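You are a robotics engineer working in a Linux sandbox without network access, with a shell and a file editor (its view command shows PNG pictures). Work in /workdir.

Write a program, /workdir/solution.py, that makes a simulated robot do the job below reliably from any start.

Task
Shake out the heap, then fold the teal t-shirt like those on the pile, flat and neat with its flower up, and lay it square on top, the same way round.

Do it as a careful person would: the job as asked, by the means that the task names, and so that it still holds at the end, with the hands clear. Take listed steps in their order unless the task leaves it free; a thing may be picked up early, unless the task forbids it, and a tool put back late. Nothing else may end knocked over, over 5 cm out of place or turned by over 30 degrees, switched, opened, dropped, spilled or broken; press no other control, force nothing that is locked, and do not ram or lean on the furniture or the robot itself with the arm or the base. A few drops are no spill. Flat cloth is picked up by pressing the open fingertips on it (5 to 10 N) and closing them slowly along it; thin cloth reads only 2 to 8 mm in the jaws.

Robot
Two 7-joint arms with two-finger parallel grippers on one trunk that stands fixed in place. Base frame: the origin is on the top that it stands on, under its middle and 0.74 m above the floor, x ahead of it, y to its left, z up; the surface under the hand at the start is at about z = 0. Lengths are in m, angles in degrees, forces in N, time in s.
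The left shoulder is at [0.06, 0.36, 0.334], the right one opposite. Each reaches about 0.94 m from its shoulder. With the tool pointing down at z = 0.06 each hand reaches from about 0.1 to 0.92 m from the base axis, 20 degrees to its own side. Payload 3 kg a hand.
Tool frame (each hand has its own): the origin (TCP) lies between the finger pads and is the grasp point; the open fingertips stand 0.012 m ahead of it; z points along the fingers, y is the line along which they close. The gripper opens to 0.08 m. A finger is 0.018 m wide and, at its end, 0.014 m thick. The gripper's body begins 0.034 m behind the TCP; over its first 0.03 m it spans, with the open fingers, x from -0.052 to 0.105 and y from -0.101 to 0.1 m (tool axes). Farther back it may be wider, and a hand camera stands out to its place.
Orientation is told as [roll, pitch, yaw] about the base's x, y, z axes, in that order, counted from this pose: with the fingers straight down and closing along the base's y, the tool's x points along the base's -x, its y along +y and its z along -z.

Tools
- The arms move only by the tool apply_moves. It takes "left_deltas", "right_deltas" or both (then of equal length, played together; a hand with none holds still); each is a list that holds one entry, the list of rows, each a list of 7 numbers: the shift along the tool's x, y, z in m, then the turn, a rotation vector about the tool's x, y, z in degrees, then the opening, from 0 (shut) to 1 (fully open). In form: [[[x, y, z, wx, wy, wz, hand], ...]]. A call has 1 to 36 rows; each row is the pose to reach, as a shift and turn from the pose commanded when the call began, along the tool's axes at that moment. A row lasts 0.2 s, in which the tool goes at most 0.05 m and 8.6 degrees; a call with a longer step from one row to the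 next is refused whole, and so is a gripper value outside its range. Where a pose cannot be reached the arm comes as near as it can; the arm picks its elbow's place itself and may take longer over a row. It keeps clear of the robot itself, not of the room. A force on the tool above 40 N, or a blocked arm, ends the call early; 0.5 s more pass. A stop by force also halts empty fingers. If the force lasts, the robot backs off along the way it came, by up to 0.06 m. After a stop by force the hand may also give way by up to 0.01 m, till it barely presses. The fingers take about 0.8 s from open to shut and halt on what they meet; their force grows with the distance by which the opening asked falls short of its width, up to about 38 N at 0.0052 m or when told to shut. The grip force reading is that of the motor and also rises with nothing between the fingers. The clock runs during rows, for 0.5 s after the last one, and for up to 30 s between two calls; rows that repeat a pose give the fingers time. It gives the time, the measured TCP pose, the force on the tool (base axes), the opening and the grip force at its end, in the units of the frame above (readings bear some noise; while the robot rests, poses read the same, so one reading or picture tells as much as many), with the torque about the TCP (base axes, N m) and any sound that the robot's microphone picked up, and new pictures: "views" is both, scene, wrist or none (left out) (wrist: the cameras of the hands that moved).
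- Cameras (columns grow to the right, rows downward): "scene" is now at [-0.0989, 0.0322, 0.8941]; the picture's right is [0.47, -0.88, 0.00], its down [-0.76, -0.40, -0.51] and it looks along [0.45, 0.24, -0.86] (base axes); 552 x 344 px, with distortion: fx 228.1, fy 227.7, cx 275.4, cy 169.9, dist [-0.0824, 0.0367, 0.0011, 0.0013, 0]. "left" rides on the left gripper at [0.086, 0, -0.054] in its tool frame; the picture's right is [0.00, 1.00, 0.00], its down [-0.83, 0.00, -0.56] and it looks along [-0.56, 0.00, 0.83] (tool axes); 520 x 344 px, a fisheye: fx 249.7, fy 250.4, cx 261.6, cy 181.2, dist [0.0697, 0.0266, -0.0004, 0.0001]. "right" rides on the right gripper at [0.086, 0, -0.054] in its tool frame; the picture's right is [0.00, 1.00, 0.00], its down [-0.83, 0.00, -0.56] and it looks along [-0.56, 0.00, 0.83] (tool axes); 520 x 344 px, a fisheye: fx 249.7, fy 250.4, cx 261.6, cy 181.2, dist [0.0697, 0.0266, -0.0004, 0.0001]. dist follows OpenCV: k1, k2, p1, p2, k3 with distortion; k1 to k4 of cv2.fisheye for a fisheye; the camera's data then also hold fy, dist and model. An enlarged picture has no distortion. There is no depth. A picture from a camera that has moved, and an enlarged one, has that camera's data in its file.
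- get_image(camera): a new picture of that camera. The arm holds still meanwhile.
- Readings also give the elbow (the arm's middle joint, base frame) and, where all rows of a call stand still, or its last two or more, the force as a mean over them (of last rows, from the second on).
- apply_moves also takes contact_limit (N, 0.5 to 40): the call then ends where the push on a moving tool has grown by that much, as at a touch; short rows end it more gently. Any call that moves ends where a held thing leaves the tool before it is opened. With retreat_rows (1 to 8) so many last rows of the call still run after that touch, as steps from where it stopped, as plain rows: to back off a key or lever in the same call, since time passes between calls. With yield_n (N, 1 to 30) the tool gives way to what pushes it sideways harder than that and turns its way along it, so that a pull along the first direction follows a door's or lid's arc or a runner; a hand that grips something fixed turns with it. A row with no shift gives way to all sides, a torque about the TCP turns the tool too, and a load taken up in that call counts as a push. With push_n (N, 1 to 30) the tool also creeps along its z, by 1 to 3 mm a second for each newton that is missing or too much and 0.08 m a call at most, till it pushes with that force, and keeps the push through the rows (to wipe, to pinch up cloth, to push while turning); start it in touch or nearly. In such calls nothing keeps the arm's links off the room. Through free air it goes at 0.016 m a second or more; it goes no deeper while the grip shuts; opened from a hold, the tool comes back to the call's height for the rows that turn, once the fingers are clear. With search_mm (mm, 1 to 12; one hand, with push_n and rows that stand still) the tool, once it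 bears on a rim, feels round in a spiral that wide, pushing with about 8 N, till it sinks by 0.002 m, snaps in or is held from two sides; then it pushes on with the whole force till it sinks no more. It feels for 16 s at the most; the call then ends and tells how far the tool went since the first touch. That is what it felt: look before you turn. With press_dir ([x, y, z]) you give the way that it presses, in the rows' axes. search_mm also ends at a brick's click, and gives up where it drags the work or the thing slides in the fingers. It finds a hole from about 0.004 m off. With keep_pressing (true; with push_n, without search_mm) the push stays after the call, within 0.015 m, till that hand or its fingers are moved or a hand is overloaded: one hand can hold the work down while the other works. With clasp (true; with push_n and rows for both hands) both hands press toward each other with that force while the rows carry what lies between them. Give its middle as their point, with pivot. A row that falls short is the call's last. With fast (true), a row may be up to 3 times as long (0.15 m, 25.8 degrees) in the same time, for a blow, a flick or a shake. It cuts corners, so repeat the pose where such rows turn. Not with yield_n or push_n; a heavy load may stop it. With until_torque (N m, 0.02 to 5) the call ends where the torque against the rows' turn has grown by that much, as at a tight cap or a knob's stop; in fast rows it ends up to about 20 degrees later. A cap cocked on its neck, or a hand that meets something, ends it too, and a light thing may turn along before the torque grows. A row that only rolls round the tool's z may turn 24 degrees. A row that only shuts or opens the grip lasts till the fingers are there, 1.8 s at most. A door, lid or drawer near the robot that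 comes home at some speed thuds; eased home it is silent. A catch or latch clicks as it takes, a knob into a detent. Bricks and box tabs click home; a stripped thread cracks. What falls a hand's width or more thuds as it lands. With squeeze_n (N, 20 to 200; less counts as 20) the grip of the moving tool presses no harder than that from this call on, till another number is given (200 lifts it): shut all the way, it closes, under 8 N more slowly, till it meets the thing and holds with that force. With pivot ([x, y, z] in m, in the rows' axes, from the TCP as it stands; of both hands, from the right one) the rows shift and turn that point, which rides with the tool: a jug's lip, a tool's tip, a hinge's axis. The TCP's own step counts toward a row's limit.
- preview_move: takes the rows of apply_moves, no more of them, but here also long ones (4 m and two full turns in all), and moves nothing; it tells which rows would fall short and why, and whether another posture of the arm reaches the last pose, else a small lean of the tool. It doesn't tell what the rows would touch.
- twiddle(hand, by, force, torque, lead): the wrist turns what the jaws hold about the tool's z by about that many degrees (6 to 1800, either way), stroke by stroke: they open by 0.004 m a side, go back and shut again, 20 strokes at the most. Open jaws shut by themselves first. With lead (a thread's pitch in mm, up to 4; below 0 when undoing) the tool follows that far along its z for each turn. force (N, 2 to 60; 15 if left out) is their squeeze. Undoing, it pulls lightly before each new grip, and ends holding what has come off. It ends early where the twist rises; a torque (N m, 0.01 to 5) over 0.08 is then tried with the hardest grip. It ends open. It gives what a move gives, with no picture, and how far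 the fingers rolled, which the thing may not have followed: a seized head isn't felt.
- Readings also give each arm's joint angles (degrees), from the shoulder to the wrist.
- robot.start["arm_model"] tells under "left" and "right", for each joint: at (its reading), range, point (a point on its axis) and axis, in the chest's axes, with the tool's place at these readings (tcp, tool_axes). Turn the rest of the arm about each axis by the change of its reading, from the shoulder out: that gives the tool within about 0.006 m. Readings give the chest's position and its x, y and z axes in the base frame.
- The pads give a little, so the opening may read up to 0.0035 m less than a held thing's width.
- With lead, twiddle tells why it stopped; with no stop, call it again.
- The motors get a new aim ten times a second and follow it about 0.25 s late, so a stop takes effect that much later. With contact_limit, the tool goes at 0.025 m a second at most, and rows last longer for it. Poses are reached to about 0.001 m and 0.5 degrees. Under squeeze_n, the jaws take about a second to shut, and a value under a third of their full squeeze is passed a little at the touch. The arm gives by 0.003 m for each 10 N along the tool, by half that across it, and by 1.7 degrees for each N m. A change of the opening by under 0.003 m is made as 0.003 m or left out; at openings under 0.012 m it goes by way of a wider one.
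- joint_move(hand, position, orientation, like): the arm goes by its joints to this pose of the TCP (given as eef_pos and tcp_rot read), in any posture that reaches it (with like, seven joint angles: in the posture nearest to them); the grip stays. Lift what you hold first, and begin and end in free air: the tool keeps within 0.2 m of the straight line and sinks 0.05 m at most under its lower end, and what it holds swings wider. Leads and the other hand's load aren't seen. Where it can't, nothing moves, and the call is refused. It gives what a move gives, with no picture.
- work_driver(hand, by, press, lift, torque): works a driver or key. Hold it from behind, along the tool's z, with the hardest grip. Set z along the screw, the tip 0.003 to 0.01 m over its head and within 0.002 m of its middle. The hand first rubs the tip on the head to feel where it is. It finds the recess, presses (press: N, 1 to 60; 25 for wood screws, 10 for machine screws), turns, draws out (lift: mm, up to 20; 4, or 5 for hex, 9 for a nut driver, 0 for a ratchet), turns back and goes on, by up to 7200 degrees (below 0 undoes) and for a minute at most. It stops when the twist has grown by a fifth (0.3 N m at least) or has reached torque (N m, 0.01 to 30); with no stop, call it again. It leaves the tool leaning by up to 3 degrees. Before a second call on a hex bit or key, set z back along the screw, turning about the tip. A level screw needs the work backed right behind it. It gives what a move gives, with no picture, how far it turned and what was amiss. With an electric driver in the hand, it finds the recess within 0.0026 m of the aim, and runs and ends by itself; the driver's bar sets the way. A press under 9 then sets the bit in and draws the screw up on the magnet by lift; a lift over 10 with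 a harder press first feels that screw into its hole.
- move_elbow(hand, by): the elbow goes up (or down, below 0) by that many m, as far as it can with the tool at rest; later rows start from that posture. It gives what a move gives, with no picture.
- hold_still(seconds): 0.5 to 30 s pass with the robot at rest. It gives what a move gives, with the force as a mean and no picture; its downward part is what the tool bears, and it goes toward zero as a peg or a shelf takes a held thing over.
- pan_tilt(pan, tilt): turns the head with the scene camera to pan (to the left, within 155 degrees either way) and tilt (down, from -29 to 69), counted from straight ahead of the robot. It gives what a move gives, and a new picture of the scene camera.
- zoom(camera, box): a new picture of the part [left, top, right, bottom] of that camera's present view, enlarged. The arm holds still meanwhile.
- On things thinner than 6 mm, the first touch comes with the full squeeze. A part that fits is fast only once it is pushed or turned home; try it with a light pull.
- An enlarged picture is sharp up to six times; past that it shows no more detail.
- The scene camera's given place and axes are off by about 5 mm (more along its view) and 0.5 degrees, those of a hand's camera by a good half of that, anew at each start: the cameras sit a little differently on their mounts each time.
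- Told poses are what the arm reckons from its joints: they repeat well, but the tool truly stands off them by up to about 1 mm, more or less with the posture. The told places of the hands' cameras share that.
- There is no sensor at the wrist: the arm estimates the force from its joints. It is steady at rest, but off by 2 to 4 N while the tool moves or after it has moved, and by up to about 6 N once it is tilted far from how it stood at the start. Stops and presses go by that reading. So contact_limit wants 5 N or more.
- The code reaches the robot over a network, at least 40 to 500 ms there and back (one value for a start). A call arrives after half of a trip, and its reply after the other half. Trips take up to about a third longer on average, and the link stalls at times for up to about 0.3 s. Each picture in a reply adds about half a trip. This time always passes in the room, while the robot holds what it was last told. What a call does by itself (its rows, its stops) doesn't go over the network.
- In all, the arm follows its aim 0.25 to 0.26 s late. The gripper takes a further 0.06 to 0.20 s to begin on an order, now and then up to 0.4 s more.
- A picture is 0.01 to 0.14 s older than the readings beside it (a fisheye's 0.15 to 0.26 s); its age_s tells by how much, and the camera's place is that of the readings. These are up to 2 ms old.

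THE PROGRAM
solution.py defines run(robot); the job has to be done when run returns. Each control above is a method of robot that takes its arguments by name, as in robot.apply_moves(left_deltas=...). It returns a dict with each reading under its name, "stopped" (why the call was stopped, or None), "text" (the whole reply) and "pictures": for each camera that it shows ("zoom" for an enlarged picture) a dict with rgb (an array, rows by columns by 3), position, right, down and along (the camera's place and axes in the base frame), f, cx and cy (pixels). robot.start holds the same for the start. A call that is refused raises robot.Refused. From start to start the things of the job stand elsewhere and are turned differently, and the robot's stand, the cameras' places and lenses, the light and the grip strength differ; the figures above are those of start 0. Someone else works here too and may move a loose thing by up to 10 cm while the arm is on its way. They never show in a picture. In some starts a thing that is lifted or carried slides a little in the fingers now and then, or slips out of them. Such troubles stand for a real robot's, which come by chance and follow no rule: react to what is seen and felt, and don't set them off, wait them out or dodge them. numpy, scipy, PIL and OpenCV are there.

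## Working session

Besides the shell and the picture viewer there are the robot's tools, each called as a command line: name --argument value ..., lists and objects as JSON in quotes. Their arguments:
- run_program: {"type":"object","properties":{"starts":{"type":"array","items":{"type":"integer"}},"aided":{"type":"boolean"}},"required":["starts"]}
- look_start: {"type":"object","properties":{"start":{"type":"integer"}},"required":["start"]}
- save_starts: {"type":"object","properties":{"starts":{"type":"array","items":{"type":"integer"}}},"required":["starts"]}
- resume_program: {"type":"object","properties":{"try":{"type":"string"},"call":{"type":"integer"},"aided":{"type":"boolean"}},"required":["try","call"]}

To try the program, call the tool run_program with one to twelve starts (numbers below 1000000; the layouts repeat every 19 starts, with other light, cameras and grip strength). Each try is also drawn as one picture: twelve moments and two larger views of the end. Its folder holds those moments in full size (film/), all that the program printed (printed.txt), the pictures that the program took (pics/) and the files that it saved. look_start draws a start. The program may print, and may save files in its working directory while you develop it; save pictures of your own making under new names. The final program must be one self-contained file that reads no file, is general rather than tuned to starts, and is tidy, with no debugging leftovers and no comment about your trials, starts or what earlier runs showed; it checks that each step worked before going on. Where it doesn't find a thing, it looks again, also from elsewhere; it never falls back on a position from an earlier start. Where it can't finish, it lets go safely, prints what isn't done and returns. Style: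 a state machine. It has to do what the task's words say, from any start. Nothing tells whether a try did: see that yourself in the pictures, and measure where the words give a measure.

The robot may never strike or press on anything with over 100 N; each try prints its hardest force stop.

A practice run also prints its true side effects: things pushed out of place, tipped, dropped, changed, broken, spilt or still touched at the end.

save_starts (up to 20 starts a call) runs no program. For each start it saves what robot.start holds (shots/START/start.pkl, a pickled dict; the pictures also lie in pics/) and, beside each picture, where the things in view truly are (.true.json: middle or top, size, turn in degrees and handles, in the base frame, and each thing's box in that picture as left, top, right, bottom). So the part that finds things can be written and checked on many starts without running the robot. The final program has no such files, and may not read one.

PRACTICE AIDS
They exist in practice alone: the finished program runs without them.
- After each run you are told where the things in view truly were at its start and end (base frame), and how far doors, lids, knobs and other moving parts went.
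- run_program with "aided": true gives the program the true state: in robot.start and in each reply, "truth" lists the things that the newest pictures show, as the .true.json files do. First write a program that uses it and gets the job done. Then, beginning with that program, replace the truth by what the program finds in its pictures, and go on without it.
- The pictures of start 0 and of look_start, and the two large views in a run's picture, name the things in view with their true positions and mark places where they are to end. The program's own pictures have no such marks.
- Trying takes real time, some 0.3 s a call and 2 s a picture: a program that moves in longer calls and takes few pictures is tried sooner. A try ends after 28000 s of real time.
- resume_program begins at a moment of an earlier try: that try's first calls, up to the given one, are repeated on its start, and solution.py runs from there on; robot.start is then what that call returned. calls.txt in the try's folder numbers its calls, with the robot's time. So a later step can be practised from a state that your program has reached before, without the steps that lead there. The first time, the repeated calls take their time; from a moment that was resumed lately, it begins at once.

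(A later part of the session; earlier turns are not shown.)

```bash
cd /workdir; sed -n 1,420p src/p3.py
```

```text
# ---------------------------------------------------------------- ways for the cloth

def laying_curve(first, last, depth):
    """Places for a held edge that set the hanging cloth's low end down at first and draw it out to last."""
    shares = ((0.0, 1.08), (0.02, 1.0), (0.125, 0.84), (0.45, 0.51), (0.775, 0.19), (1.0, 0.0))
    return [at(first + along * (last - first), 0.025 + high * (depth - 0.025)) for along, high in shares]


def flap_arc(start, end):
    """Places for a held edge that turn a flap over from start to end."""
    top = 0.35 * np.linalg.norm(end - start)
    return [at(start + (0.5 - 0.5 * math.cos(math.pi * s)) * (end - start),
               0.014 + 0.011 * s + top * abs(math.sin(math.pi * s)) ** 0.8) for s in (0.15, 0.3, 0.5, 0.7, 0.85, 1.0)]


def towing_track(packet, goal, u, v, posts):
    """A cost, and the (place, spin) for the point u, v of a packet that draw it to the goal, clear of the posts.

    A flat thing that is drawn by one point follows like a trailer: a point behind its middle does not slide sideways.
    """
    lever = math.hypot(u - packet.length / 2, v)
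    drawbar = lever + (packet.length ** 2 + packet.width ** 2) / (12 * lever)
    grips = [f.point(u, v) for f in (packet, goal)]
    first, last = (unit(grip - f.middle()) for grip, f in zip(grips, (packet, goal)))
    a, b = grips[0] - drawbar * first, grips[1] - drawbar * last
    s, far, tracks = np.linspace(0, 1, 13)[:, None], np.linalg.norm(b - a), []
    for lead, trail in itertools.product((0.2, 0.3, 0.4, 0.5), repeat=2):
        knots = np.array([a, a + lead * far * first, b - trail * far * last, b])
        axles = np.hstack([(1 - s) ** 3, 3 * s * (1 - s) ** 2, 3 * s * s * (1 - s), s ** 3]) @ knots
        bars = np.array([unit(d) for d in np.hstack([(1 - s) ** 2, 2 * s * (1 - s), s * s]) @ np.diff(knots, axis=0)])
        places = axles + drawbar * bars
        spins = [wrap(angle_of(bar) - angle_of(first)) for bar in bars]
        steering = max(abs(wrap(angle_of(step) - angle_of(bar)))
                       for step, bar in zip(np.diff(places, axis=0), bars[1:] + bars[:-1]))
        room = min(packet.moved(grips[0], place, spin).outside(posts).min() for place, spin in zip(places, spins))
        tracks.append((steering + 1000 * max(0.0, 0.095 - room), list(zip(places, spins))[1:]))
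    return min(tracks, key=lambda track: track[0])


# ---------------------------------------------------------------- the job

BODY_LENGTH = 0.44
SLEEVE_SPAN = 0.41
PACKET_HEIGHT = 0.02
LEANS = [np.zeros(2)] + [size * heading(way) for size in (12, 24) for way in range(0, 360, 45)]
ALL_YAWS = range(-150, 181, 30)


class Missed(Trouble):
    """A pinch came up empty; the shirt lies as it did."""


class Job:
    """The state machine: each state does one step, checks it and returns the next state."""

    def __init__(self, robot):
        self.rig = Rig(robot)
        self.room = self.rig.room
        self.middle = self.reach = 0.0
        self.holder = self.grips = None
        self.passes = self.spreads = self.tows = 0
        self.shirt = self.patch = self.packet = self.flower = None
        self.sides_left = []

    def run(self):
        state, troubles, misses = self.survey, 0, 0
        while state:
            try:
                state, misses = state(), 0
            except Trouble as trouble:
                print(f"{state.__name__}: {trouble}")
                troubles += 1
                if troubles > 12:
                    return self.give_up()
                misses += 1
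                if not isinstance(trouble, Missed) or misses > 2:
                    state = self.recover
        print("The shirt lies folded on the pile.")

    # ------------------------------------------------------------ ways and looks

    def home(self, hand):
        return np.array([0.42, 0.34 + 0.3 * self.middle if hand == "left" else self.middle - 0.36, 0.36]), down()

    @staticmethod
    def backed_off(place, axes):
        return place - 0.07 * axes[:, 2], axes

    def lean(self, hand, place):
        """How the wrist has to lean at a place: out near the shoulder, and back near the far edge."""
        out = place[:2] - self.rig.arms[hand].shoulder
        lean = unit(out) * np.interp(np.linalg.norm(out), [0.15, 0.2, 0.27, 0.34, 0.72, 0.86], [42, 33, 18, 0, 0, -22])
        return lean - np.interp(self.room.far - place[0], [0.05, 0.21], [32, 0]) * AHEAD[:2]

    def best(self, offers, purpose):
        ways = self.rig.choose(offers)
        if ways is None and self.rig.raise_elbows(offers):
            ways = self.rig.choose(offers)
        if ways is None:
            raise Trouble(f"there is no room to {purpose}")
        return ways

    def ways_home(self, hand):
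        """Offers of ways to the home pose: first clear of the spot, then straight or as the joints would go."""
        arm, (place, axes), home = self.rig.arms[hand], self.rig.pose[hand], self.home(hand)
        rise = 0.05 * UP * (place[2] < 0.13)
        out = at(unit(place[:2] - arm.shoulder), 0.0)
        shares = np.array([0.25, 0.5, 0.75])
        offers = []
        for shift in (0 * UP, 0.1 * UP, -0.1 * AHEAD, 0.12 * UP - 0.08 * AHEAD, 0.08 * (UP + out), 0.25 * UP,
                      0.12 * SIDE[hand] * ACROSS, 0.12 * (SIDE[hand] * ACROSS - AHEAD), 0.15 * (UP + out)):
            clear = place + rise + shift
            joints = arm.solve(self.rig.joints(hand)[None], clear[None], axes[None], 20)[0][0]
            swing = arm.tool_at(np.outer(1 - shares, joints) + np.outer(shares, arm.upright(*home)))
            straight = [(clear + s * (home[0] - clear), blend(axes, home[1], s)) for s in shares]
            mixed = [(p, r) for (p, _), (_, r) in zip(straight, swing)]
            offers += [(cost + 100 * np.linalg.norm(shift), [(clear,), *way, (*home, 1.0)])
                       for cost, way in ((0, straight), (3, mixed), (6, swing))]
        return offers

    def park(self, hands=HANDS):
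        """Brings the hands home: together if they can, else one by one, else by their joints from part of the way."""
        rig = self.rig
        away = [h for h in hands if np.linalg.norm(rig.place(h) - self.home(h)[0]) > 0.01]
        together = away and rig.choose({h: self.ways_home(h) for h in away})
        if together:
            rig.move(together, speed=0.4)
        else:
            for hand in sorted(away, key=lambda h: rig.choose({h: self.ways_home(h)}) is None):
                offers = self.ways_home(hand)
                way = rig.choose({hand: offers})
                rig.move(way or self.best({hand: [(cost, w[:3]) for cost, w in offers]}, "draw a hand back"), speed=0.4)
                if not rig.swing(hand, *self.home(hand)) and not way:
                    raise Trouble("there is no room to bring a hand home")
        for hand in away:
            rig.swing(hand, *self.home(hand))
            if rig.grip[hand] < 1.0:
                rig.set_jaws([hand], JAW)

    def overhead(self, spot, height, yaws=(90, -90)):
        """A hand camera's picture of a spot from above, after which that hand goes home."""
        rig = self.rig
        for hand in sorted(HANDS, key=lambda h: abs(np.linalg.norm(spot[:2] - rig.arms[h].shoulder) - 0.45)):
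            offers = []
            for yaw, tilt in itertools.product(yaws, (22, 10, 34, 46, -2)):
                axes = down(yaw, tilt)
                sight = axes @ turn(ACROSS, -22)[:, 2]
                place = spot + sight * height / sight[2] - axes @ HAND_CAMERA
                offers.append((abs(tilt - 22) + 0.02 * abs(yaw + 45 * SIDE[hand]), [(place, axes, 1.0), self.home(hand)]))
            way = rig.choose({hand: offers})
            if way:
                rig.move({hand: way[hand][:1]}, speed=0.4, rest=1)
                pic = rig.picture(hand)
                self.park([hand])
                return pic
        raise Trouble("there is no room to look from above")

    def look_at_shirt(self, spot, height=0.52, yaws=(90, -90), z=0.006):
        """The shirt as it lies on the free top, about a spot."""
        for _ in range(2):
            found = patches(self.overhead(at(spot, 0.0), height, yaws), z, self.room.bounds(), self.room.pile)
            if found and found[0].whole:
                return found[0]
            spot, height = found[0].centre if found else spot, height + 0.06
        raise Trouble("the shirt is not to be seen")

    def look_at_folded(self, spot):
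        """The folded shirt that lies on top near a spot, and the picture's patch of it; None if there is none."""
        for height in (0.34, 0.44):
            for patch in patches(self.overhead(spot, height, ALL_YAWS), spot[2], self.room.bounds()):
                if np.linalg.norm(patch.centre - spot[:2]) < 0.25 and as_folded(patch):
                    return as_folded(patch), patch
        return None

    def seen(self, spot):
        """The newest picture's patch of the shirt if nothing has been done to it since, or else a new one."""
        patch, self.patch = self.patch or self.look_at_shirt(spot), None
        return patch

    # ------------------------------------------------------------ pinching and laying

    def pinch_offer(self, cost, spot, axes, onward, floor=0.0):
        """An offer of a way down to a pinch, on by some places or poses, and back off."""
        low = at(spot, floor + tip_height(axes)), axes
        way = [self.backed_off(*low), low] + [point if isinstance(point, tuple) else (point, axes) for point in onward]
        return cost, way + [self.backed_off(*way[-1])]

    @staticmethod
    def attitudes(yaws, tilts=(0, 10, -10, 20, -20, 30, 40)):
        """(cost, axes) for each (cost, yaw), tilted as need be."""
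        return [(cost + 0.5 * abs(tilt), down(yaw, tilt)) for (cost, yaw), tilt in itertools.product(yaws, tilts)]

    @staticmethod
    def yaws_across(direction, skews=(0, 12, -12, 24, -24)):
        """(cost, yaw) for jaws that close along a direction, either way round."""
        return [(abs(skew), wrap(angle_of(direction) + flip + skew)) for flip in (90, -90) for skew in skews]

    def scoops(self, out, roll):
        """(cost, axes) for jaws that close over an edge that faces the way out, with the outer finger lower."""
        return [(cost, turn(at(left_of(out), 0.0), roll) @ axes)
                for cost, axes in self.attitudes(self.yaws_across(out, [0]), (0, 15, -15, 30, 45))]

    def pinch(self, ways, opening, inward=None, thickness=0.008):
        """Presses the open fingertips on the cloth at each way's second point and closes them slowly along it.

        At an edge the hand follows the closing jaws inward, so that the outer finger scoops the edge up.
        """
        rig, share = self.rig, opening / JAW
        starts = {h: (p + thickness * r[:, 2] / r[2, 2], r) for h, (_, (p, r), *_) in ways.items()}
        rig.move({h: [(*way[0], share)] for h, way in ways.items()}, speed=0.4)
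        rig.move({h: [start] for h, start in starts.items()}, speed=0.2)
        paths = {}
        for hand, (place, axes) in starts.items():
            shift = 0.001 * axes[:, 0]
            if inward is not None:
                shift = 0.012 * at(unit(axes[:2, 1] * (axes[:2, 1] @ inward)), 0.0)
            closing = [(place + shift * min(1, k / 4) + 0.0003 * (k % 2) * axes[:, 0], axes, max(0.0, share * (1 - k / 4)))
                       for k in range(1, 7)]
            paths[hand] = [(place, axes, share)] * 6 + closing
        rig.play(paths, push_n=7)
        if not all(rig.holds(h) for h in ways):
            self.let_go(list(ways))
            raise Missed("a pinch came up empty")

    def let_go(self, hands, opening=0.028, sweep=None):
        """Opens the jaws, brushes the freed edge on by the step sweep, and draws the hands back."""
        rig = self.rig
        rig.set_jaws(hands, opening)
        ends = {h: rig.place(h) + (0.0 if sweep is None else at(sweep, 0.0)) for h in hands}
        rig.move({h: [(end,), self.backed_off(end, rig.axes(h))] for h, end in ends.items()}, speed=0.2)
        self.park(hands)

    def laying(self, apart, depth, first, last, lift=(), spin=0.0):
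        """The hands' ways to hang the cloth over first and to lay it out to last.

        They go there by the places in lift and turn by spin; apart is the step from the right hand to the left.
        """
        offers = {}
        for hand in HANDS:
            aside, held = SIDE[hand] * apart / 2, self.rig.axes(hand)
            curve = laying_curve(first + aside, last + aside, depth)
            offers[hand] = []
            for twist, extra in itertools.product((0, 25, -25, 50, -50, 80, -80), LEANS):
                way = [(p, leaning(yaw_of(held) + spin + twist, self.lean(hand, p) + extra)) for p in curve]
                way[:0] = [(p[hand], blend(held, way[0][1], k / len(lift))) for k, p in enumerate(lift)]
                offers[hand].append((0.3 * abs(twist) + 0.5 * np.linalg.norm(extra), way + [self.backed_off(*way[-1])]))
        ways = self.best(offers, "lay the shirt out")
        hang = len(lift) + 1
        return {h: w[:hang] for h, w in ways.items()}, {h: w[hang:-1] for h, w in ways.items()}

    def lay(self, ways):
        self.rig.move(ways, speed=0.2, ease=3)
        self.grips = {h: self.rig.place(h)[:2] for h in HANDS}
        self.let_go(HANDS, 0.04)

    def shake(self, hands):
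        rig = self.rig
        rises = (-0.08, -0.08, 0.0, 0.0, -0.08, -0.08, 0.0, 0.0)
        rig.play({h: [(rig.place(h) + rise * UP, rig.axes(h), 0.0) for rise in rises] for h in hands}, fast=True)

    def on_axis(self, x):
        """The spot x ahead in the middle of the free top."""
        return np.array([x, self.middle])

    @staticmethod
    def pair(centre, apart, z):
        return {h: at(centre + SIDE[h] * apart / 2, z) for h in HANDS}

    # ------------------------------------------------------------ states: finding things

    def survey(self):
        """Measures the top's edges and finds the pile."""
        rig, room = self.rig, self.room
        self.park()
        views = []
        for pan, tilt in ((45, 58), (0, 62), (25, 45), (-35, 62), (70, 62)):
            views.append(rig.head_view(pan, tilt))
            far, left = table_edges(views)
            if left and len(views) > 1:
                break
        else:
            raise Trouble("the edges of the top are not to be seen")
        room.far, room.left = far, left
        seen = [p for pic in views for p in patches(pic, 0.04, room.bounds())]
        seen.sort(key=lambda p: (as_folded(p) is None, -p.centre[1]))
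        spots = [p.centre for p in seen if as_folded(p)][:1]
        if not spots and left > 0.65:
            spots.append(np.array([0.2, 0.55]))
        for spot in spots + [p.centre for p in seen] + [np.array([0.45, y]) for y in np.arange(-0.4, left - 0.15, 0.3)]:
            if self.measure_pile(spot):
                self.middle = min(0.0, room.pile.corners()[:, 1].min() - 0.215)
                return self.grab
        raise Trouble("the pile is not to be seen")

    def measure_pile(self, spot):
        """Finds the pile near a spot, and its height from two views of the flower."""
        room = self.room
        found = self.look_at_folded(at(spot, room.pile_top or 0.04))
        if found and not room.pile_top:
            top = self.flower_height(found[1])
            if top is None:
                return False
            room.pile_top = top
            found = self.look_at_folded(at(found[1].centre, top))
        if found:
            room.pile = found[0]
        return bool(found)

    def flower_height(self, patch):
        first = patch.pic
        out = unit(patch.centre - first["position"][:2] + 0.03 * AHEAD[:2])
        for shift in (0.13 * AHEAD[:2], -0.13 * out, 0.13 * left_of(out), -0.13 * left_of(out)):
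            second = self.look_at_folded(at(patch.centre + shift, patch.z))
            if second and np.linalg.norm(second[1].pic["position"] - first["position"]) > 0.08:
                views = patch, second[1]
                origins = [p.pic["position"] for p in views]
                point, miss = crossing(origins, [unit(at(p.flower(), p.z) - o) for p, o in zip(views, origins)])
                if miss < 0.008 and 0.005 < point[2] < 0.15:
                    return point[2]
        return None

    def find_shirt(self):
        """Where to take hold of the loose shirt, and the height of what it lies on."""
        room = self.room
        for pan, tilt in ((0, 62), (45, 58), (-40, 62)):
            found = patches(self.rig.head_view(pan, tilt), 0.03, room.bounds(), room.pile)
            if found and found[0].area > 0.005:
                break
        for spot in [p.centre for p in found[:1]] + [room.pile.middle(), self.on_axis(0.4)]:
            found = patches(self.overhead(at(spot, 0.03), 0.42, ALL_YAWS), 0.03, room.bounds(), room.pile)
            if found and found[0].area > 0.003:
                return found[0].thickest(), 0.0
        return room.pile.middle(), room.pile_top

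    # ------------------------------------------------------------ states: shaking out

    def hang_place(self, z):
        return at(self.on_axis(min(0.45, self.room.far - 0.29)), z)

    def grab(self):
        """Takes the heap by its top, or else pinches the shirt wherever it lies."""
        rig = self.rig
        self.park()
        spot, floor = self.find_shirt()
        attitudes = self.attitudes([(0.1 * abs(yaw), yaw) for yaw in ALL_YAWS])
        for hand in sorted(HANDS, key=lambda h: abs(np.linalg.norm(spot - rig.arms[h].shoulder) - 0.52)):
            offers = [(cost, [(at(spot, 0.2), axes), (at(spot, floor + 0.02 + tip_height(axes)),), (at(spot, 0.3),),
                              self.home(hand)]) for cost, axes in attitudes]
            ways = rig.choose({hand: offers})
            if ways:
                break
        else:
            raise Trouble("the shirt lies out of reach")
        above = ways[hand][0]
        rig.move({hand: [above]}, speed=0.4, rest=1)
        found = patches(rig.picture(hand), floor + 0.04, self.room.bounds(), None if floor else self.room.pile)
        if not any(p.covers(spot[None])[0] for p in found):
            raise Missed("the shirt is no longer under the hand")
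        if self.holder is None:
            rig.move({hand: [(at(spot, floor + 0.055),)]})
            rig.set_jaws([hand], 0.0)
        if not rig.holds(hand):
            self.pinch({hand: self.pinch_offer(0, spot, above[1], [], floor)[1]}, 0.05, thickness=0.015)
        self.holder = hand
        return self.hang

    def hang(self):
        """Lifts what one hand holds over the free top and shakes it."""
        rig, hand = self.rig, self.holder
        (place, axes), top = rig.pose[hand], self.hang_place(0.66)
        offers = []
        for yaw, out, lean in itertools.product(range(-90, 91, 30), (0.0, 0.06), (0, 25, 50)):
            up = at(place + out * AHEAD, max(place[2], 0.3))
            via = at((up + top) / 2 + (0.03 + out) * AHEAD, max(place[2], 0.5))
            last = leaning(yaw, lean * unit(rig.arms[hand].shoulder - top[:2]))
            offers.append((0.1 * abs(wrap(yaw - yaw_of(axes))) + 0.2 * abs(yaw + 45 * SIDE[hand]) + 100 * out + 0.3 * lean,
                           [(up,), (via, blend(axes, last, 0.5)), (top, last)]))
        rig.move(self.best({hand: offers}, "lift the shirt"), speed=0.35, ease=4)
        self.shake([hand])
        rig.head_view(angle_of(top + 0.1 * AHEAD), 50)
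        self.passes = self.spreads = 0
        return self.take_lowest

    def take_lowest(self):
        """The free hand takes the lowest tip of the hanging shirt."""
        rig, hand = self.rig, OTHER[self.holder]
        grip, scene = rig.place(self.holder), rig.close_view()
        outline = hanging_outline(scene, grip)
        if outline is None or not rig.holds(self.holder):
            raise Trouble("nothing hangs from the hand")
        low = np.clip(on_plane(scene, outline, grip, AHEAD)[:, 2].min() + 0.04, grip[2] - 0.45, grip[2] - 0.2)
        for rise in (0.0, 0.09, -0.06, 0.04):
            offers = []
            for azimuth, pitch in itertools.product((105, 90, 120, 75, 60), (15, 0, -12)):
                axes = level(-azimuth * SIDE[hand], pitch)
                stand = at(grip, low + rise + 0.003 * (15 - pitch)) - 0.19 * axes[:, 2] * [1, 1, 0]
                step = 0.05 * axes[:, 1] * np.sign(axes[0, 1])
                offers.append((0.2 * abs(azimuth - 100) + 0.6 * (15 - pitch),
                               [(stand + step, axes, 1.0), (stand - step,), (at(grip, low),)]))
            way = rig.choose({hand: offers})
            if way is None:
                continue
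            views = []
            for point in way[hand][:2]:
                rig.move({hand: [point]}, speed=0.4, rest=1, views="wrist")
                views.append(rig.now["pictures"][hand])
            tip = lowest_tip(rig.close_view(), *views, grip)
            if tip is not None and self.take_tip(hand, tip):
                self.passes += 1
                self.reach = grip[2] - tip[2]
                if self.passes > 5:
                    raise Trouble("the shirt does not come to hang by its corners")
                return self.spread_by_corners if self.passes > 1 and self.reach > 0.385 else self.pass_over
        raise Trouble("the lowest tip was not caught")

    def take_tip(self, hand, tip):
        rig = self.rig
        offers = []
```

```bash
cd /workdir; sed -n 421,900p src/p3.py
```

```text
        for azimuth, pitch in itertools.product((105, 90, 120, 75, 60), (15, 0, -12)):
            axes = level(-azimuth * SIDE[hand], pitch)
            change = Rotation.from_matrix(rig.axes(hand).T @ axes).magnitude()
            offers.append((30 * change, [(tip - 0.09 * axes[:, 2], axes), (tip + 0.003 * axes[:, 2],)]))
        way = rig.choose({hand: offers})
        if way is None:
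            return False
        rig.move(way, ease=1)
        rig.set_jaws([hand], 0.0)
        if not rig.holds(hand):
            rig.move({hand: [(rig.place(hand) - 0.14 * rig.axes(hand)[:, 2], None, 1.0)]})
        return rig.holds(hand)

    def pass_over(self):
        """The lower hand rises with its tip, and the upper one lets go."""
        rig, old, new = self.rig, self.holder, OTHER[self.holder]

        def beside(hand, out, z):
            return self.hang_place(z) + out * SIDE[hand] * ACROSS

        offers = {old: [], new: []}
        for azimuth in (100, 85, 115, 70):
            cost, lets, takes = 0.3 * abs(azimuth - 100), -azimuth * SIDE[old], -azimuth * SIDE[new]
            offers[old].append((cost, [(beside(old, 0.13, 0.58), level(lets, -50)), (beside(old, 0.12, 0.63), level(lets, -10))]))
            offers[new].append((cost, [(beside(new, 0.07, 0.53), level(takes, 0)), (beside(new, 0.0, 0.78), level(takes, -20))]))
        rig.move(self.best(offers, "change hands"), speed=0.35, ease=3)
        rig.set_jaws([old], JAW)
        self.holder = new
        rig.move({old: [(beside(old, 0.21, 0.58),), (beside(old, 0.2, 0.42),)]}, speed=0.35, rest=2)
        return self.take_lowest

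    # ------------------------------------------------------------ states: spreading

    def spread_by_corners(self):
        """Draws the two held corners apart and lays the shirt out, so that its free sleeve trails."""
        rig, span = self.rig, self.reach + 0.05
        first = min(0.58, self.room.far - 0.15)
        halfway = self.pair(self.on_axis(first - 0.08), (span - 0.08) * ACROSS[:2], 0.45)
        rig.move(self.best({h: [(0.3 * abs(azimuth - 100), [(halfway[h], level(-azimuth * SIDE[h], -50))])
                                for azimuth in (100, 115, 130, 85, 70)] for h in HANDS}, "open the shirt"), speed=0.35)
        hang, lay = self.laying(span * ACROSS[:2], 0.28, self.on_axis(first), self.on_axis(max(0.25, first - 0.29)))
        rig.move(hang, speed=0.3, ease=3)
        self.lay(lay)
        return self.examine

    def examine(self):
        """Looks for the hem at the trailing end of what was laid out, or else for the free sleeve."""
        self.patch = self.look_at_shirt(self.on_axis(self.grips["left"][0] + 0.14))
        self.shirt = as_body(self.patch, -AHEAD[:2], 0.16)
        self.spreads += 1
        if self.spreads > 4:
            raise Trouble("the hem does not come to lie open")
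        return self.spread_by_hem if self.shirt else self.spread_by_sleeves

    def spread_by_sleeves(self):
        """Pinches the trailing tip and the held corner that is farther from it, and lays the shirt out by them."""
        patch = self.seen(self.on_axis(self.grips["left"][0] + 0.14))
        tip = patch.edge[np.argmax(patch.edge[:, 0])]
        keeper = max(HANDS, key=lambda h: np.linalg.norm(self.grips[h] - tip))
        held = patch.edge[np.argmax(patch.edge[:, 1] * SIDE[keeper] - 0.5 * np.abs(patch.edge[:, 0] - self.grips[keeper][0]))]
        spots = {h: p + 0.025 * patch.inward(p) for h, p in ((keeper, held), (OTHER[keeper], tip))}
        span = min(SLEEVE_SPAN, np.linalg.norm(spots["left"] - spots["right"]) + 0.05)
        first = min(0.62, self.room.far - 0.1)
        lift = [{h: at(spots[h], 0.1) for h in HANDS}, self.pair(self.on_axis(0.43), (span - 0.04) * ACROSS[:2], 0.33)]
        attitudes = self.attitudes([(0.15 * abs(yaw), yaw) for yaw in range(-90, 91, 30)])
        self.pinch(self.best({h: [self.pinch_offer(cost, spots[h], axes, [p[h] for p in lift]) for cost, axes in attitudes]
                              for h in HANDS}, "pinch the sleeves"), 0.04)
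        hang, lay = self.laying(span * ACROSS[:2], 0.35, self.on_axis(first), self.on_axis(max(0.22, first - 0.36)), lift)
        self.rig.move(hang, speed=0.3, ease=3, rest=2)
        self.lay(lay)
        return self.examine

    def spread_by_hem(self):
        """Hangs the shirt by its hem and shakes it."""
        patch = self.seen(self.shirt.point(0.2))
        shirt = self.shirt = as_body(patch, self.shirt.along, 0.16)
        self.spreads += 1
        if shirt is None or self.spreads > 8:
            raise Trouble("the shirt does not come to lie flat")
        spots = [shirt.point(patch.end(shirt, edge + inward) + 0.018, edge + inward)
                 for edge, inward in zip(patch.sides(shirt, 0.03), (0.028, -0.028))]
        spots = dict(zip(HANDS, sorted(spots, key=lambda p: -p[1] - 0.5 * p[0])))
        apart = spots["left"] - spots["right"]
        spin = wrap(90.0 - angle_of(apart))
        lift = [(self.pair(shirt.point(0.07), apart, 0.12), 0.0), (self.pair(shirt.point(0.16), turned(apart, spin / 3), 0.33), 1 / 3),
                (self.pair(self.hang_place(0.0)[:2], turned(apart, spin * 2 / 3), 0.48), 2 / 3),
                (self.pair(self.hang_place(0.0)[:2], turned(apart, spin), 0.54), 1.0)]
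        attitudes = self.attitudes([(cost, yaw) for cost, yaw in self.yaws_across(apart) if abs(wrap(yaw + spin)) < 90])
        ways = self.best({h: [self.pinch_offer(cost, spots[h], axes, [
            (places[h], blend(axes, down(yaw_of(axes) + spin), share)) for places, share in lift])
            for cost, axes in attitudes] for h in HANDS}, "pinch the hem")
        self.pinch(ways, 0.04)
        self.rig.move({h: way[2:-1] for h, way in ways.items()}, ease=3)
        self.shake(HANDS)
        return self.turn_round if abs(spin) < 45 and patch.flower_area > 0.0003 else self.lay_face_down

    def turn_round(self):
        """Lays the shirt whose flower faces the robot across the top, where the hands can change corners."""
        rig = self.rig
        apart = (rig.place("left") - rig.place("right"))[:2]
        last = self.on_axis(min(0.43, self.room.far - 0.315)) + 0.15 * ACROSS[:2]
        lift = [self.pair(self.hang_place(0.0)[:2], turned(apart, spin), 0.5) for spin in (30, 60)]
        hang, lay = self.laying(turned(apart, 90), 0.33, last - 0.32 * ACROSS[:2], last, lift, 90.0)
        rig.move(hang, ease=4, rest=2)
        self.lay(lay)
        self.shirt = Frame(last, -ACROSS[:2])
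        self.patch = self.look_at_shirt(self.shirt.point(0.15), yaws=ALL_YAWS)
        return self.spread_by_hem

    def lay_face_down(self):
        """Lays the hanging shirt down away from the robot, collar first."""
        rig = self.rig
        last = self.on_axis(np.clip(self.room.far - 0.085, 0.57, 0.68))
        hang, lay = self.laying((rig.place("left") - rig.place("right"))[:2], BODY_LENGTH - 0.015, last - 0.42 * AHEAD[:2], last)
        rig.move(hang, ease=4, rest=2)
        self.lay(lay)
        self.shirt = Frame(last, -AHEAD[:2])
        return self.check_flat

    def check_flat(self):
        """Checks that the shirt lies face down at its full length, with the collar in the middle."""
        patch = self.patch = self.look_at_shirt(self.shirt.point(0.2))
        shirt = as_body(patch, self.shirt.along, 0.2)
        if shirt is None:
            return self.spread_by_hem
        us, vs = shirt.local(patch.edge)
        neck = vs[us > shirt.length - 0.025]
        neck = (neck.min() + neck.max()) / 2
        shoulders = np.ptp(patch.sides(shirt, shirt.length - 0.08))
        if patch.flower_area > 0.0003 or shirt.length < BODY_LENGTH - 0.025 or abs(neck) > 0.03 or shoulders < 0.28:
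            return self.spread_by_hem
        shirt.along = unit(shirt.point(shirt.length, neck) - shirt.origin)
        self.shirt, self.sides_left = shirt, [1.0, -1.0]
        return self.fold_side

    # ------------------------------------------------------------ states: folding

    def crease(self, u):
        """How far from the middle the side folds run: they close in toward the hem, which goes underneath."""
        return self.room.pile.width / 2 + np.interp(u, [0.0, self.shirt.length], [0.0, 0.008])

    def fold_side(self):
        """Folds one side in, by its hem corner and its sleeve."""
        shirt, side = self.shirt, self.sides_left[0]
        patch = self.seen(shirt.middle())
        inward = -side * left_of(shirt.along)
        folds = []
        for u in (shirt.length - 0.105, 0.03):
            edge = side * patch.sides(shirt, u)[side > 0]
            spot = shirt.point(u, side * (edge - 0.018))
            folds.append((spot, flap_arc(spot + 0.012 * inward, shirt.point(u, side * (2 * self.crease(u) - edge + 0.03)))))
        outer = "left" if inward[1] < 0 else "right"
        attitudes = self.attitudes(self.yaws_across(inward))
        for order in ((OTHER[outer], outer), (outer, OTHER[outer])):
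            ways = self.rig.choose({h: [self.pinch_offer(cost, spot, axes, arc) for cost, axes in attitudes]
                                    for h, (spot, arc) in zip(order, folds)})
            if ways:
                break
        else:
            raise Trouble("there is no room to fold the side")
        self.pinch(ways, 0.035, inward)
        self.rig.move({h: way[2:-1] for h, way in ways.items()}, speed=0.15)
        self.let_go(HANDS, sweep=0.02 * inward)
        self.patch = self.look_at_shirt(shirt.middle())
        steps = np.linspace(0.03, shirt.length - 0.05, 12)
        errors = [side * self.patch.sides(shirt, u)[side > 0] - self.crease(u) for u in steps]
        if np.abs(errors).max() > 0.025:
            raise Trouble("a side fold is not straight")
        self.sides_left.pop(0)
        return self.fold_side if self.sides_left else self.fold_half

    def hem_from_head(self):
        """Where the hem lies along the shirt as the head's camera shows it."""
        pic = self.rig.close_view()
        grid = np.mgrid[-0.05:0.2:0.002, -0.07:0.0701:0.005]
        points = np.insert(self.shirt.point(grid[0][..., None], grid[1][..., None]), 2, 0.008, axis=-1)
        cloth = sample(teal(pic["rgb"]), project(pic, points)).sum(1) >= 3
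        return grid[0][np.argmax(cloth), 0] if cloth.any() else math.nan

    def fold_half(self):
        """Lifts the shirt by its shoulders, which draws the hem away from the wall, and lays them over the hem."""
        rig, shirt = self.rig, self.shirt
        patch = self.seen(shirt.middle())
        onward, top = -shirt.along, shirt.local(patch.edge)[0].max()
        across = np.mean(patch.sides(shirt, top - 0.06))
        back = Frame(shirt.point(top, across), onward)
        spots = {h: back.point(patch.end(back, 0.07 * SIDE[h]) + 0.02, 0.07 * SIDE[h]) for h in HANDS}
        hem = shirt.point(patch.end(shirt, across), across)

        def over(hand, drawn):
            end = (hem - spots[hand]) @ onward - drawn - 0.015
            return [at(spots[hand] + s * onward, z) for s, z in (
                (0.025, 0.12), (0.045, 0.235), (end - 0.195, 0.195), (end - 0.125, 0.155), (end - 0.06, 0.1),
                (end - 0.015, 0.055), (end, 0.04))]

        offers = {h: [] for h in HANDS}
        for hand, skew, pitch in itertools.product(HANDS, (0, 20, 35, 50, 65), (35, 18)):
            for cost, axes in self.scoops(turned(shirt.along, -skew * SIDE[hand]), 5):
                poses = [(p, turn(ACROSS, -pitch * np.interp(k, [1, 5], [0, 1])) @ axes) for k, p in enumerate(over(hand, 0.09))]
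                offers[hand].append(self.pinch_offer(cost + 0.2 * abs(skew - 30) - 0.1 * pitch, spots[hand], axes, poses, 0.003))
        ways = self.best(offers, "fold the collar over")
        rig.head_view(angle_of(shirt.origin + 0.1 * AHEAD[:2]), 55)
        before = self.hem_from_head()
        self.pinch(ways, 0.045, onward, 0.01)
        rig.move({h: way[2:4] for h, way in ways.items()}, speed=0.15, rest=1)
        drawn = self.hem_from_head() - before
        drawn = drawn if 0.03 < drawn < 0.18 else 0.11
        rig.move({h: [(p, axes) for p, (_, axes) in zip(over(h, drawn)[2:], way[4:])] for h, way in ways.items()}, speed=0.15)
        self.let_go(HANDS, sweep=0.025 * onward)
        self.packet = Frame(shirt.point(0.3), onward, 0.22)
        return self.check_packet

    def check_packet(self):
        """Checks that the packet has its flower up and is as square and as large as those on the pile."""
        pile = self.room.pile
        patch = self.look_at_shirt(self.packet.middle(), 0.38, ALL_YAWS, PACKET_HEIGHT / 2)
        packet, flowers = as_folded(patch), Patch(patch.pic, patch.outline, PACKET_HEIGHT).flowers()
        if not (packet and flowers) or max(abs(packet.length - pile.length), abs(packet.width - pile.width)) > 0.025:
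            raise Trouble("the packet is not as neat as those on the pile")
        if not self.measure_pile(pile.middle()):
            raise Trouble("the pile is not to be seen")
        self.packet, self.flower, self.tows = packet, flowers[0], 0
        return self.tow

    # ------------------------------------------------------------ states: stacking

    def goal(self):
        """Where the packet is to lie."""
        pile, packet = self.room.pile, self.packet
        return packet.moved(packet.middle(), pile.middle(), wrap(angle_of(pile.along) - angle_of(packet.along)))

    def tow(self):
        """Draws the packet onto the pile by its fold."""
        rig, pile, top, packet = self.rig, self.room.pile, self.room.pile_top, self.packet
        side = np.sign(packet.local(pile.middle())[1])
        posts = np.array([rig.arms[h].shoulder for h in HANDS] + [MAST[0, :2]])
        offers = {h: [] for h in HANDS}
        for inset, skews in ((0.02, (45, 25, 65)), (0.04, (20, 0)), (0.065, (0,))):
            v = side * (packet.width / 2 - inset)
            spot = packet.point(0.018, v)
            price, track = towing_track(packet, self.goal(), 0.018, v, posts)
            floor = top if pile.outside(spot) == 0 else 0.0
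            heights = [np.interp(pile.outside(p), [0.03, 0.12], [top + 0.04, 0.03]) for p, _ in track]
            for skew, hand, share in itertools.product(skews, HANDS, (0.0, 0.5, 1.0)):
                for cost, axes in self.scoops(turned(-packet.along, -side * skew), 8):
                    onward = [at(spot, floor + 0.028)]
                    for (place, spin), z in zip(track, heights):
                        lean = share * self.lean(hand, place)
                        onward.append((at(place, z), leaning(0.0, lean) @ TOOL_DOWN @ turn(UP, spin) @ axes))
                    offers[hand].append(self.pinch_offer(price + cost + 300 * inset + 0.3 * abs(skew - skews[0]) + 10 * share,
                                                         spot, axes, onward, floor + 0.004))
        for hand in sorted(HANDS, key=lambda h: -SIDE[h] * side):
            ways = rig.choose({hand: offers[hand]})
            if ways:
                break
        else:
            raise Trouble("there is no room to bring the packet to the pile")
        self.pinch(ways, 0.05, unit(packet.middle() - ways[hand][1][0][:2]), 0.016)
        rig.move({hand: ways[hand][2:-1]}, speed=0.12)
        self.let_go([hand], 0.035)
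        return self.check_stack

    def check_stack(self):
        """Checks that the packet lies square on the pile."""
        pile, top = self.room.pile, self.room.pile_top + PACKET_HEIGHT
        found = patches(self.overhead(at(pile.middle(), top), 0.36, ALL_YAWS), top, self.room.bounds())
        print(found[0].flowers(), found[0].box(pile.along), self.goal(), self.packet, self.flower)
        return None

    # ------------------------------------------------------------ states: trouble

    def recover(self):
        """Goes on from one hand's hold of the shirt, or from wherever it lies."""
        rig = self.rig
        self.patch = None
        holding = [h for h in HANDS if rig.holds(h)]
        free = [h for h in HANDS if h not in holding[:1]]
        rig.set_jaws(free, JAW)
        self.park(free)
        if self.room.pile is None:
            return self.survey
        if holding:
            self.holder = holding[0]
            return self.hang
        return self.grab

    def give_up(self):
        try:
            self.rig.set_jaws(HANDS, JAW)
            self.park()
        except Trouble as trouble:
            print(f"The hands could not be drawn back: {trouble}")
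        print("Not done: the shirt does not lie folded on the pile.")


def run(robot):
    Job(robot).run()
```

```bash
cd /workdir; cat dev/build.py dev/stop.py dev/hook.py dev/rb.py dev/lg.sh dev/tops.py dev/tv.py dev/mont.py; ls runs; grep -n "flower_shows" -A22 src_v1/p3.py | head -80
```

```text
import sys,re
s=open('src/p1.py').read()+open('src/p2.py').read()+open('src/p3.py').read()
if len(sys.argv)>1:
    body=s[s.index('# ------------------------------------------------------------ states'):]
    states=[n for n in re.findall(r'    def (\w+)\(self\):',body) if n not in ('find_shirt','hem_from_head','give_up','goal')]
    s+='\n_STATES=%r\n'%states+open('dev/hook2.py').read()
    for f in sys.argv[1:]:
        if f!='-': s+=open(f).read()
open('solution.py','w').write(s)
compile(s,'solution.py','exec')
def _stop(self):
    self.rig.picture('scene')
    return None
Job.recover = _stop
_hem = Job.hem_from_head
def _hem2(self):
    r = _hem(self); log('   hem_from_head', r); return r
Job.hem_from_head = _hem2
_let = Job.let_go
def _let2(self, hands, *a, **k):
    log('   let_go', {h: (self.rig.place(h), yaw_of(self.rig.axes(h)), self.rig.axes(h)[:, 2]) for h in hands})
    return _let(self, hands, *a, **k)
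Job.let_go = _let2
_pinch = Job.pinch
def _pinch2(self, ways, *a, **k):
    log('   pinch', {h: (w[1][0], yaw_of(w[1][1]), w[1][1][:, 2]) for h, w in ways.items()})
    return _pinch(self, ways, *a, **k)
Job.pinch = _pinch2


import time as _time, json as _json
_T0 = _time.time()
_call = Rig.call
TRUTH = {}
_LOG = open('log.txt', 'w')
def log(*a):
    print(*[np.round(x, 4).tolist() if isinstance(x, (np.ndarray, np.floating, float)) else x for x in a], file=_LOG, flush=True)
def _traced(self, tool, **o):
    r = _call(self, tool, **o)
    self.n = getattr(self, 'n', 0) + 1
    for t in r.get('truth') or []:
        TRUTH[t['name']] = t
    if 'left_eef_pos' in r:
        f = lambda v: ' '.join('%.3f' % x for x in v)
        g = lambda v: ' '.join('%.0f' % x for x in v)
        notes = [l[:420] for l in r['text'].split('\n') if any(w in l for w in ('leant', 'stopped', 'short', 'sound', 'thud', 'could not', 'near as', 'reach', 'slower', 'longer'))]
        n = len((o.get('left_deltas') or o.get('right_deltas') or [[]])[0])
        log('#%d %s n=%d t=%.1f w=%.0f' % (self.n, tool[:5], n, r['t'], _time.time() - _T0),
              *['| %s %s F %s w %.4f q %s' % (h[0], f(r[h + '_eef_pos']), ' '.join('%.1f' % x for x in r[h + '_contact_force']), r[h + '_gripper_width'], g(r[h + '_joint angles'])) for h in HANDS if h + '_deltas' in o or o.get('hand') == h], *(['!!'] + notes if notes else []))
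    t = [t for t in r.get('truth') or [] if t['name'] == 'teal t-shirt']
    if t and r.get('pictures'):
        log('#%d TRUE' % self.n, _json.dumps({k: v for k, v in t[0].items() if k not in ('name', 'box', 'boxes', 'centre', 'corners')}))
    return r
Rig.call = _traced

def begin(robot, far=0.745, left=0.845):
    robot.start.setdefault('arm_model', _MODEL)
    job = Job(robot); job.room.far, job.room.left = far, left
    job.room.pile = Frame(np.array([0.073, 0.575]), heading(-10), 0.215, 0.179); job.room.pile_top = 0.043
    return job
def zoom_at(job, p, half=60):
    pic = job.rig.call('get_image', camera='scene')['pictures']['scene'] if not hasattr(job, '_cam') else job._cam
    job._cam = pic
    u, v = project(pic, np.array(p, float))
    u = np.clip(u, 1.6 * half, 552 - 1.6 * half); v = np.clip(v, half, 344 - half)
    job.rig.call('zoom', camera='scene', box=[int(u - 1.6 * half), int(v - half), int(u + 1.6 * half), int(v + half)])
def side_look(job, hand, spot, az, dist=0.25, z=0.12):
    rig = job.rig
    offers = []
    for d, pitch in itertools.product((0, 20, -20, 40, -40), (-10, -25, -40)):
        ax = level(az + d, pitch)
        offers.append((abs(d) + abs(pitch), [(at(np.array(spot[:2]) - dist * heading(az + d), z - 0.002 * pitch), ax, 1.0)]))
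    w = rig.choose({hand: offers})
    if w:
        rig.move(w, speed=0.4, rest=1); rig.picture(hand); job.park([hand])
def pinch2(job, ways, opening, shifts, thickness=0.012, force=7):
    rig, share = job.rig, opening / JAW
    starts = {h: (w[1][0] - thickness / -w[1][1][2, 2] * w[1][1][:, 2], w[1][1]) for h, w in ways.items()}
    rig.move({h: [(*w[0], share)] for h, w in ways.items()}, speed=0.4)
    rig.move({h: [s] for h, s in starts.items()}, speed=0.2)
    paths = {}
    for hand, (place, axes) in starts.items():
        shift = at(shifts[hand], 0.0)
        closing = [(place + shift * min(1, k / 4) + 0.0003 * (k % 2) * axes[:, 0], axes, max(0.0, share * (1 - k / 4))) for k in range(1, 7)]
        paths[hand] = [(place, axes, share)] * 6 + closing
    rig.play(paths, push_n=force)
def tow_path(packet, target, gu, gv, n=12):
    arm = np.array([gu - packet.length / 2, gv]); r = np.linalg.norm(arm)
    ell = r + (packet.length ** 2 + packet.width ** 2) / 12 / r
    ends = []
    for f in (packet, target):
        g = f.point(gu, gv); d = unit(g - f.point(packet.length / 2)); ends.append((g - ell * d, d))
    (a, da), (b, db) = ends; k = np.linalg.norm(b - a) / 3
    P = np.array([a, a + k * da, b - k * db, b]); out = []
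    for s in np.arange(1, n + 1) / n:
        p = np.array([(1 - s) ** 3, 3 * s * (1 - s) ** 2, 3 * s * s * (1 - s), s ** 3]) @ P
        t = unit(np.array([(1 - s) ** 2, 2 * s * (1 - s), s * s]) @ np.diff(P, axis=0))
        out.append((p + ell * t, wrap(angle_of(t) - angle_of(da))))
    return out
def tow(job, packet, gu, gv, close, opening=0.05, lift=0.035, looks=(6, 9)):
    rig, pile, top = job.rig, job.room.pile, job.room.pile_top
    target = Frame(pile.point((pile.length - packet.length) / 2), pile.along, packet.length, packet.width)
    path = tow_path(packet, target, gu, gv); log(path)
    out = heading(angle_of(packet.along) + close); spot = packet.point(gu, gv)
    for hand in HANDS:
        offers = []
        for flip, tilt, lean in itertools.product((90, -90), (0, 15, -15, 30, 40), (0, 0.5, 1)):
            ax = turn(at(left_of(out), 0), 8) @ down(wrap(angle_of(out) + flip), tilt); p = at(spot, tip_height(ax) + 0.004)
            way = [job.backed_off(p, ax), (p, ax), (p + 0.012 * UP, ax)]
            for i, (xy, spin) in enumerate(path):
                z = np.interp(pile.outside(xy), [0.03, 0.12], [top + lift, 0.03]) if i < len(path) - 1 else top + 0.022
                o = xy - rig.arms[hand].shoulder; l = lean * np.interp(np.linalg.norm(o), [0.15, 0.2, 0.27, 0.34], [42, 33, 18, 0])
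                way.append((at(xy, z), turn(at(left_of(o), 0), l) @ turn(UP, spin) @ ax))
            offers.append((abs(tilt) + 10 * lean, way + [job.backed_off(*way[-1])]))
        ways = rig.choose({hand: offers})
        if ways: break
    way = ways[hand]; log(hand, yaw_of(way[1][1]), way[1][1][:, 2])
    pinch2(job, ways, opening, {hand: -0.01 * out}, 0.016)
    rig.picture(hand)
    k = 2
    for j in looks:
        rig.move({hand: way[k:j + 3]}, speed=0.12, views='wrist'); k = j + 3
        zoom_at(job, rig.place(hand) + [0.05, -0.08, -0.03], 60)
    rig.move({hand: way[k:-1]}, speed=0.12, views='wrist')
    rig.set_jaws([hand], 0.04); rig.move({hand: way[-1:]}); job.park()
# usage: lg.sh run [from-state-regex] ; brief log without plain moves
grep -v TRUE runs/$1/log.txt | grep -v -E "^#[0-9]+ (apply|joint|move_)[^!]*$" | cut -c1-${2:-230}
import glob,json,subprocess,sys,re,numpy as np
sys.path.insert(0,'dev')
from cam import *
import cv2
# tops.py [-n last] runs... : top views of the overhead pictures of the shirt, one row a run
args=sys.argv[1:]; last=8; res=0.002
if args[0].startswith('-'): last=int(args[0][1:]); args=args[1:]; res=0.002*last/8*1.0
rows=[]
for r in args:
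    fs=[]
    for f in sorted(glob.glob(f'runs/{r}/pics/*_left.png')+glob.glob(f'runs/{r}/pics/*_right.png')):
        j=json.load(open(f[:-3]+'json')); j=j.get('camera',j)
        p=load(f)
        if p['along'][2]<-0.75 and p['position'][2]>0.33 and int(f.split('/')[-1][:3])>40: fs.append((f,p))
    ims=[]
    for f,p in fs[-last:]:
        c=np.array(p['position'])-np.array(p['along'])*p['position'][2]/p['along'][2]
        y=float(np.round(p['position'][1],1))
        im=topview(p,0.12,0.76,y-0.3,y+0.3,0.6/(1800//last),0.01,True)[:,:,::-1].astype(np.float32)
        im=np.clip(255*(im/255)**0.8*1.1,0,255).astype(np.uint8).copy()
        cv2.putText(im,f.replace('runs/','').replace('pics/','').replace('_start',':')[:-4],(3,im.shape[0]-6),0,.4,(0,255,255),1); ims.append(im)
    if ims:
        h,w=ims[0].shape[:2]; ims=[cv2.resize(i,(w,h)) for i in ims]
        rows.append(np.hstack(ims+[ims[0]*0]*(last-len(ims))))
rows=[cv2.resize(r,rows[0].shape[1::-1]) for r in rows]
cv2.imwrite('pics/m.png',np.vstack(rows))
import sys; sys.path.insert(0,'dev')
from cam import *
a=[float(x) for x in sys.argv[1].split(',')]; z=a[4] if len(a)>4 else 0.01
ims=[]
for f in sys.argv[2:]:
    im=topview(load(f),*a[:4],0.0008,z,True)[:,:,::-1].astype(np.float32)
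    im=np.clip(255*(im/255)**0.8*1.1,0,255).astype(np.uint8).copy()
    cv2.putText(im,f.replace('runs/','').replace('pics/',''),(3,im.shape[0]-6),0,.45,(0,255,255),1); ims.append(im)
n=max(1,min(len(ims),1700//ims[0].shape[1]))
while len(ims)%n: ims.append(ims[0]*0)
cv2.imwrite('pics/m.png',np.vstack([np.hstack(ims[i:i+n]) for i in range(0,len(ims),n)]))
import sys,cv2,numpy as np,glob
def mont(files,out,cols=3,size=(552,344)):
    ims=[]
    for f in files:
        im=cv2.resize(cv2.imread(f),size) if isinstance(f,str) else cv2.resize(f,size)
        if isinstance(f,str): cv2.putText(im,'/'.join(f.split('/')[1:]).replace('pics/',''),(3,14),0,.45,(0,255,255),1)
        ims.append(im)
    while len(ims)%cols: ims.append(ims[0]*0)
    cv2.imwrite(out,np.vstack([np.hstack(ims[i:i+cols]) for i in range(0,len(ims),cols)]))
if __name__=='__main__':
    mont(sys.argv[3:],sys.argv[1],int(sys.argv[2]))
002_start1
003_start6
004_start6
005_start0
005_start10
005_start3
005_start6
006_start0
006_start10
006_start11
006_start12
006_start17
006_start2
006_start3
006_start4
006_start5
006_start6
006_start7
006_start8
007_start3
008_start3
009_start3
010_start3
011_start3
012_start12
012_start2
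014_start3
015_start3
016_start3
017_start3
018_start3
019_start1
019_start3
019_start6
019_start8
455:        if self.flower_shows():
456-            first, last = min(far, near + 0.4), near
457-        else:
458-            first, last = min(far, near + 0.42) - 0.4, min(far, near + 0.42)
459-        hang, lay = self.laying(span, BODY_LENGTH - 0.015, first, last)
460-        rig.move(hang, ease=4, rest=2)
461-        self.lay(lay)
462-        self.toward = AHEAD[:2] * np.sign(first - last)
463-        return self.check_flat
464-
465:    def flower_shows(self):
466-        """Whether the shirt that hangs by its hem turns its flower to the robot."""
467-        grip = (self.rig.place("left") + self.rig.place("right")) / 2
468-        pic = self.rig.close_view()
469-        outline = hanging_outline(pic, grip)
470-        if outline is None:
471-            raise Trouble("nothing hangs from the hands")
472-        pixels = printed(pic, outline)
473-        if len(pixels) == 0:
474-            return False
475-        off = on_plane(pic, pixels, grip, AHEAD) - (grip - 0.29 * UP)
476-        near = (np.abs(off[:, 1]) < 0.07) & (np.abs(off[:, 2]) < 0.12)
477-        return near.sum() > 0.01 * cv2.contourArea(outline)
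478-
479-    def check_flat(self):
480-        """Checks that the shirt lies face down at its full length, with the collar in the middle."""
481-        patch = self.patch = self.look_at_shirt(self.grips["left"][0] + 0.21 * self.toward[0])
482-        shirt = self.shirt = as_body(patch, self.toward, 0.2)
483-        self.spreads += 1
484-        if shirt is None or self.spreads > 6:
485-            raise Trouble("the shirt does not come to lie flat")
486-        us, vs = shirt.local(patch.edge)
487-        neck = vs[us > shirt.length - 0.025]
```

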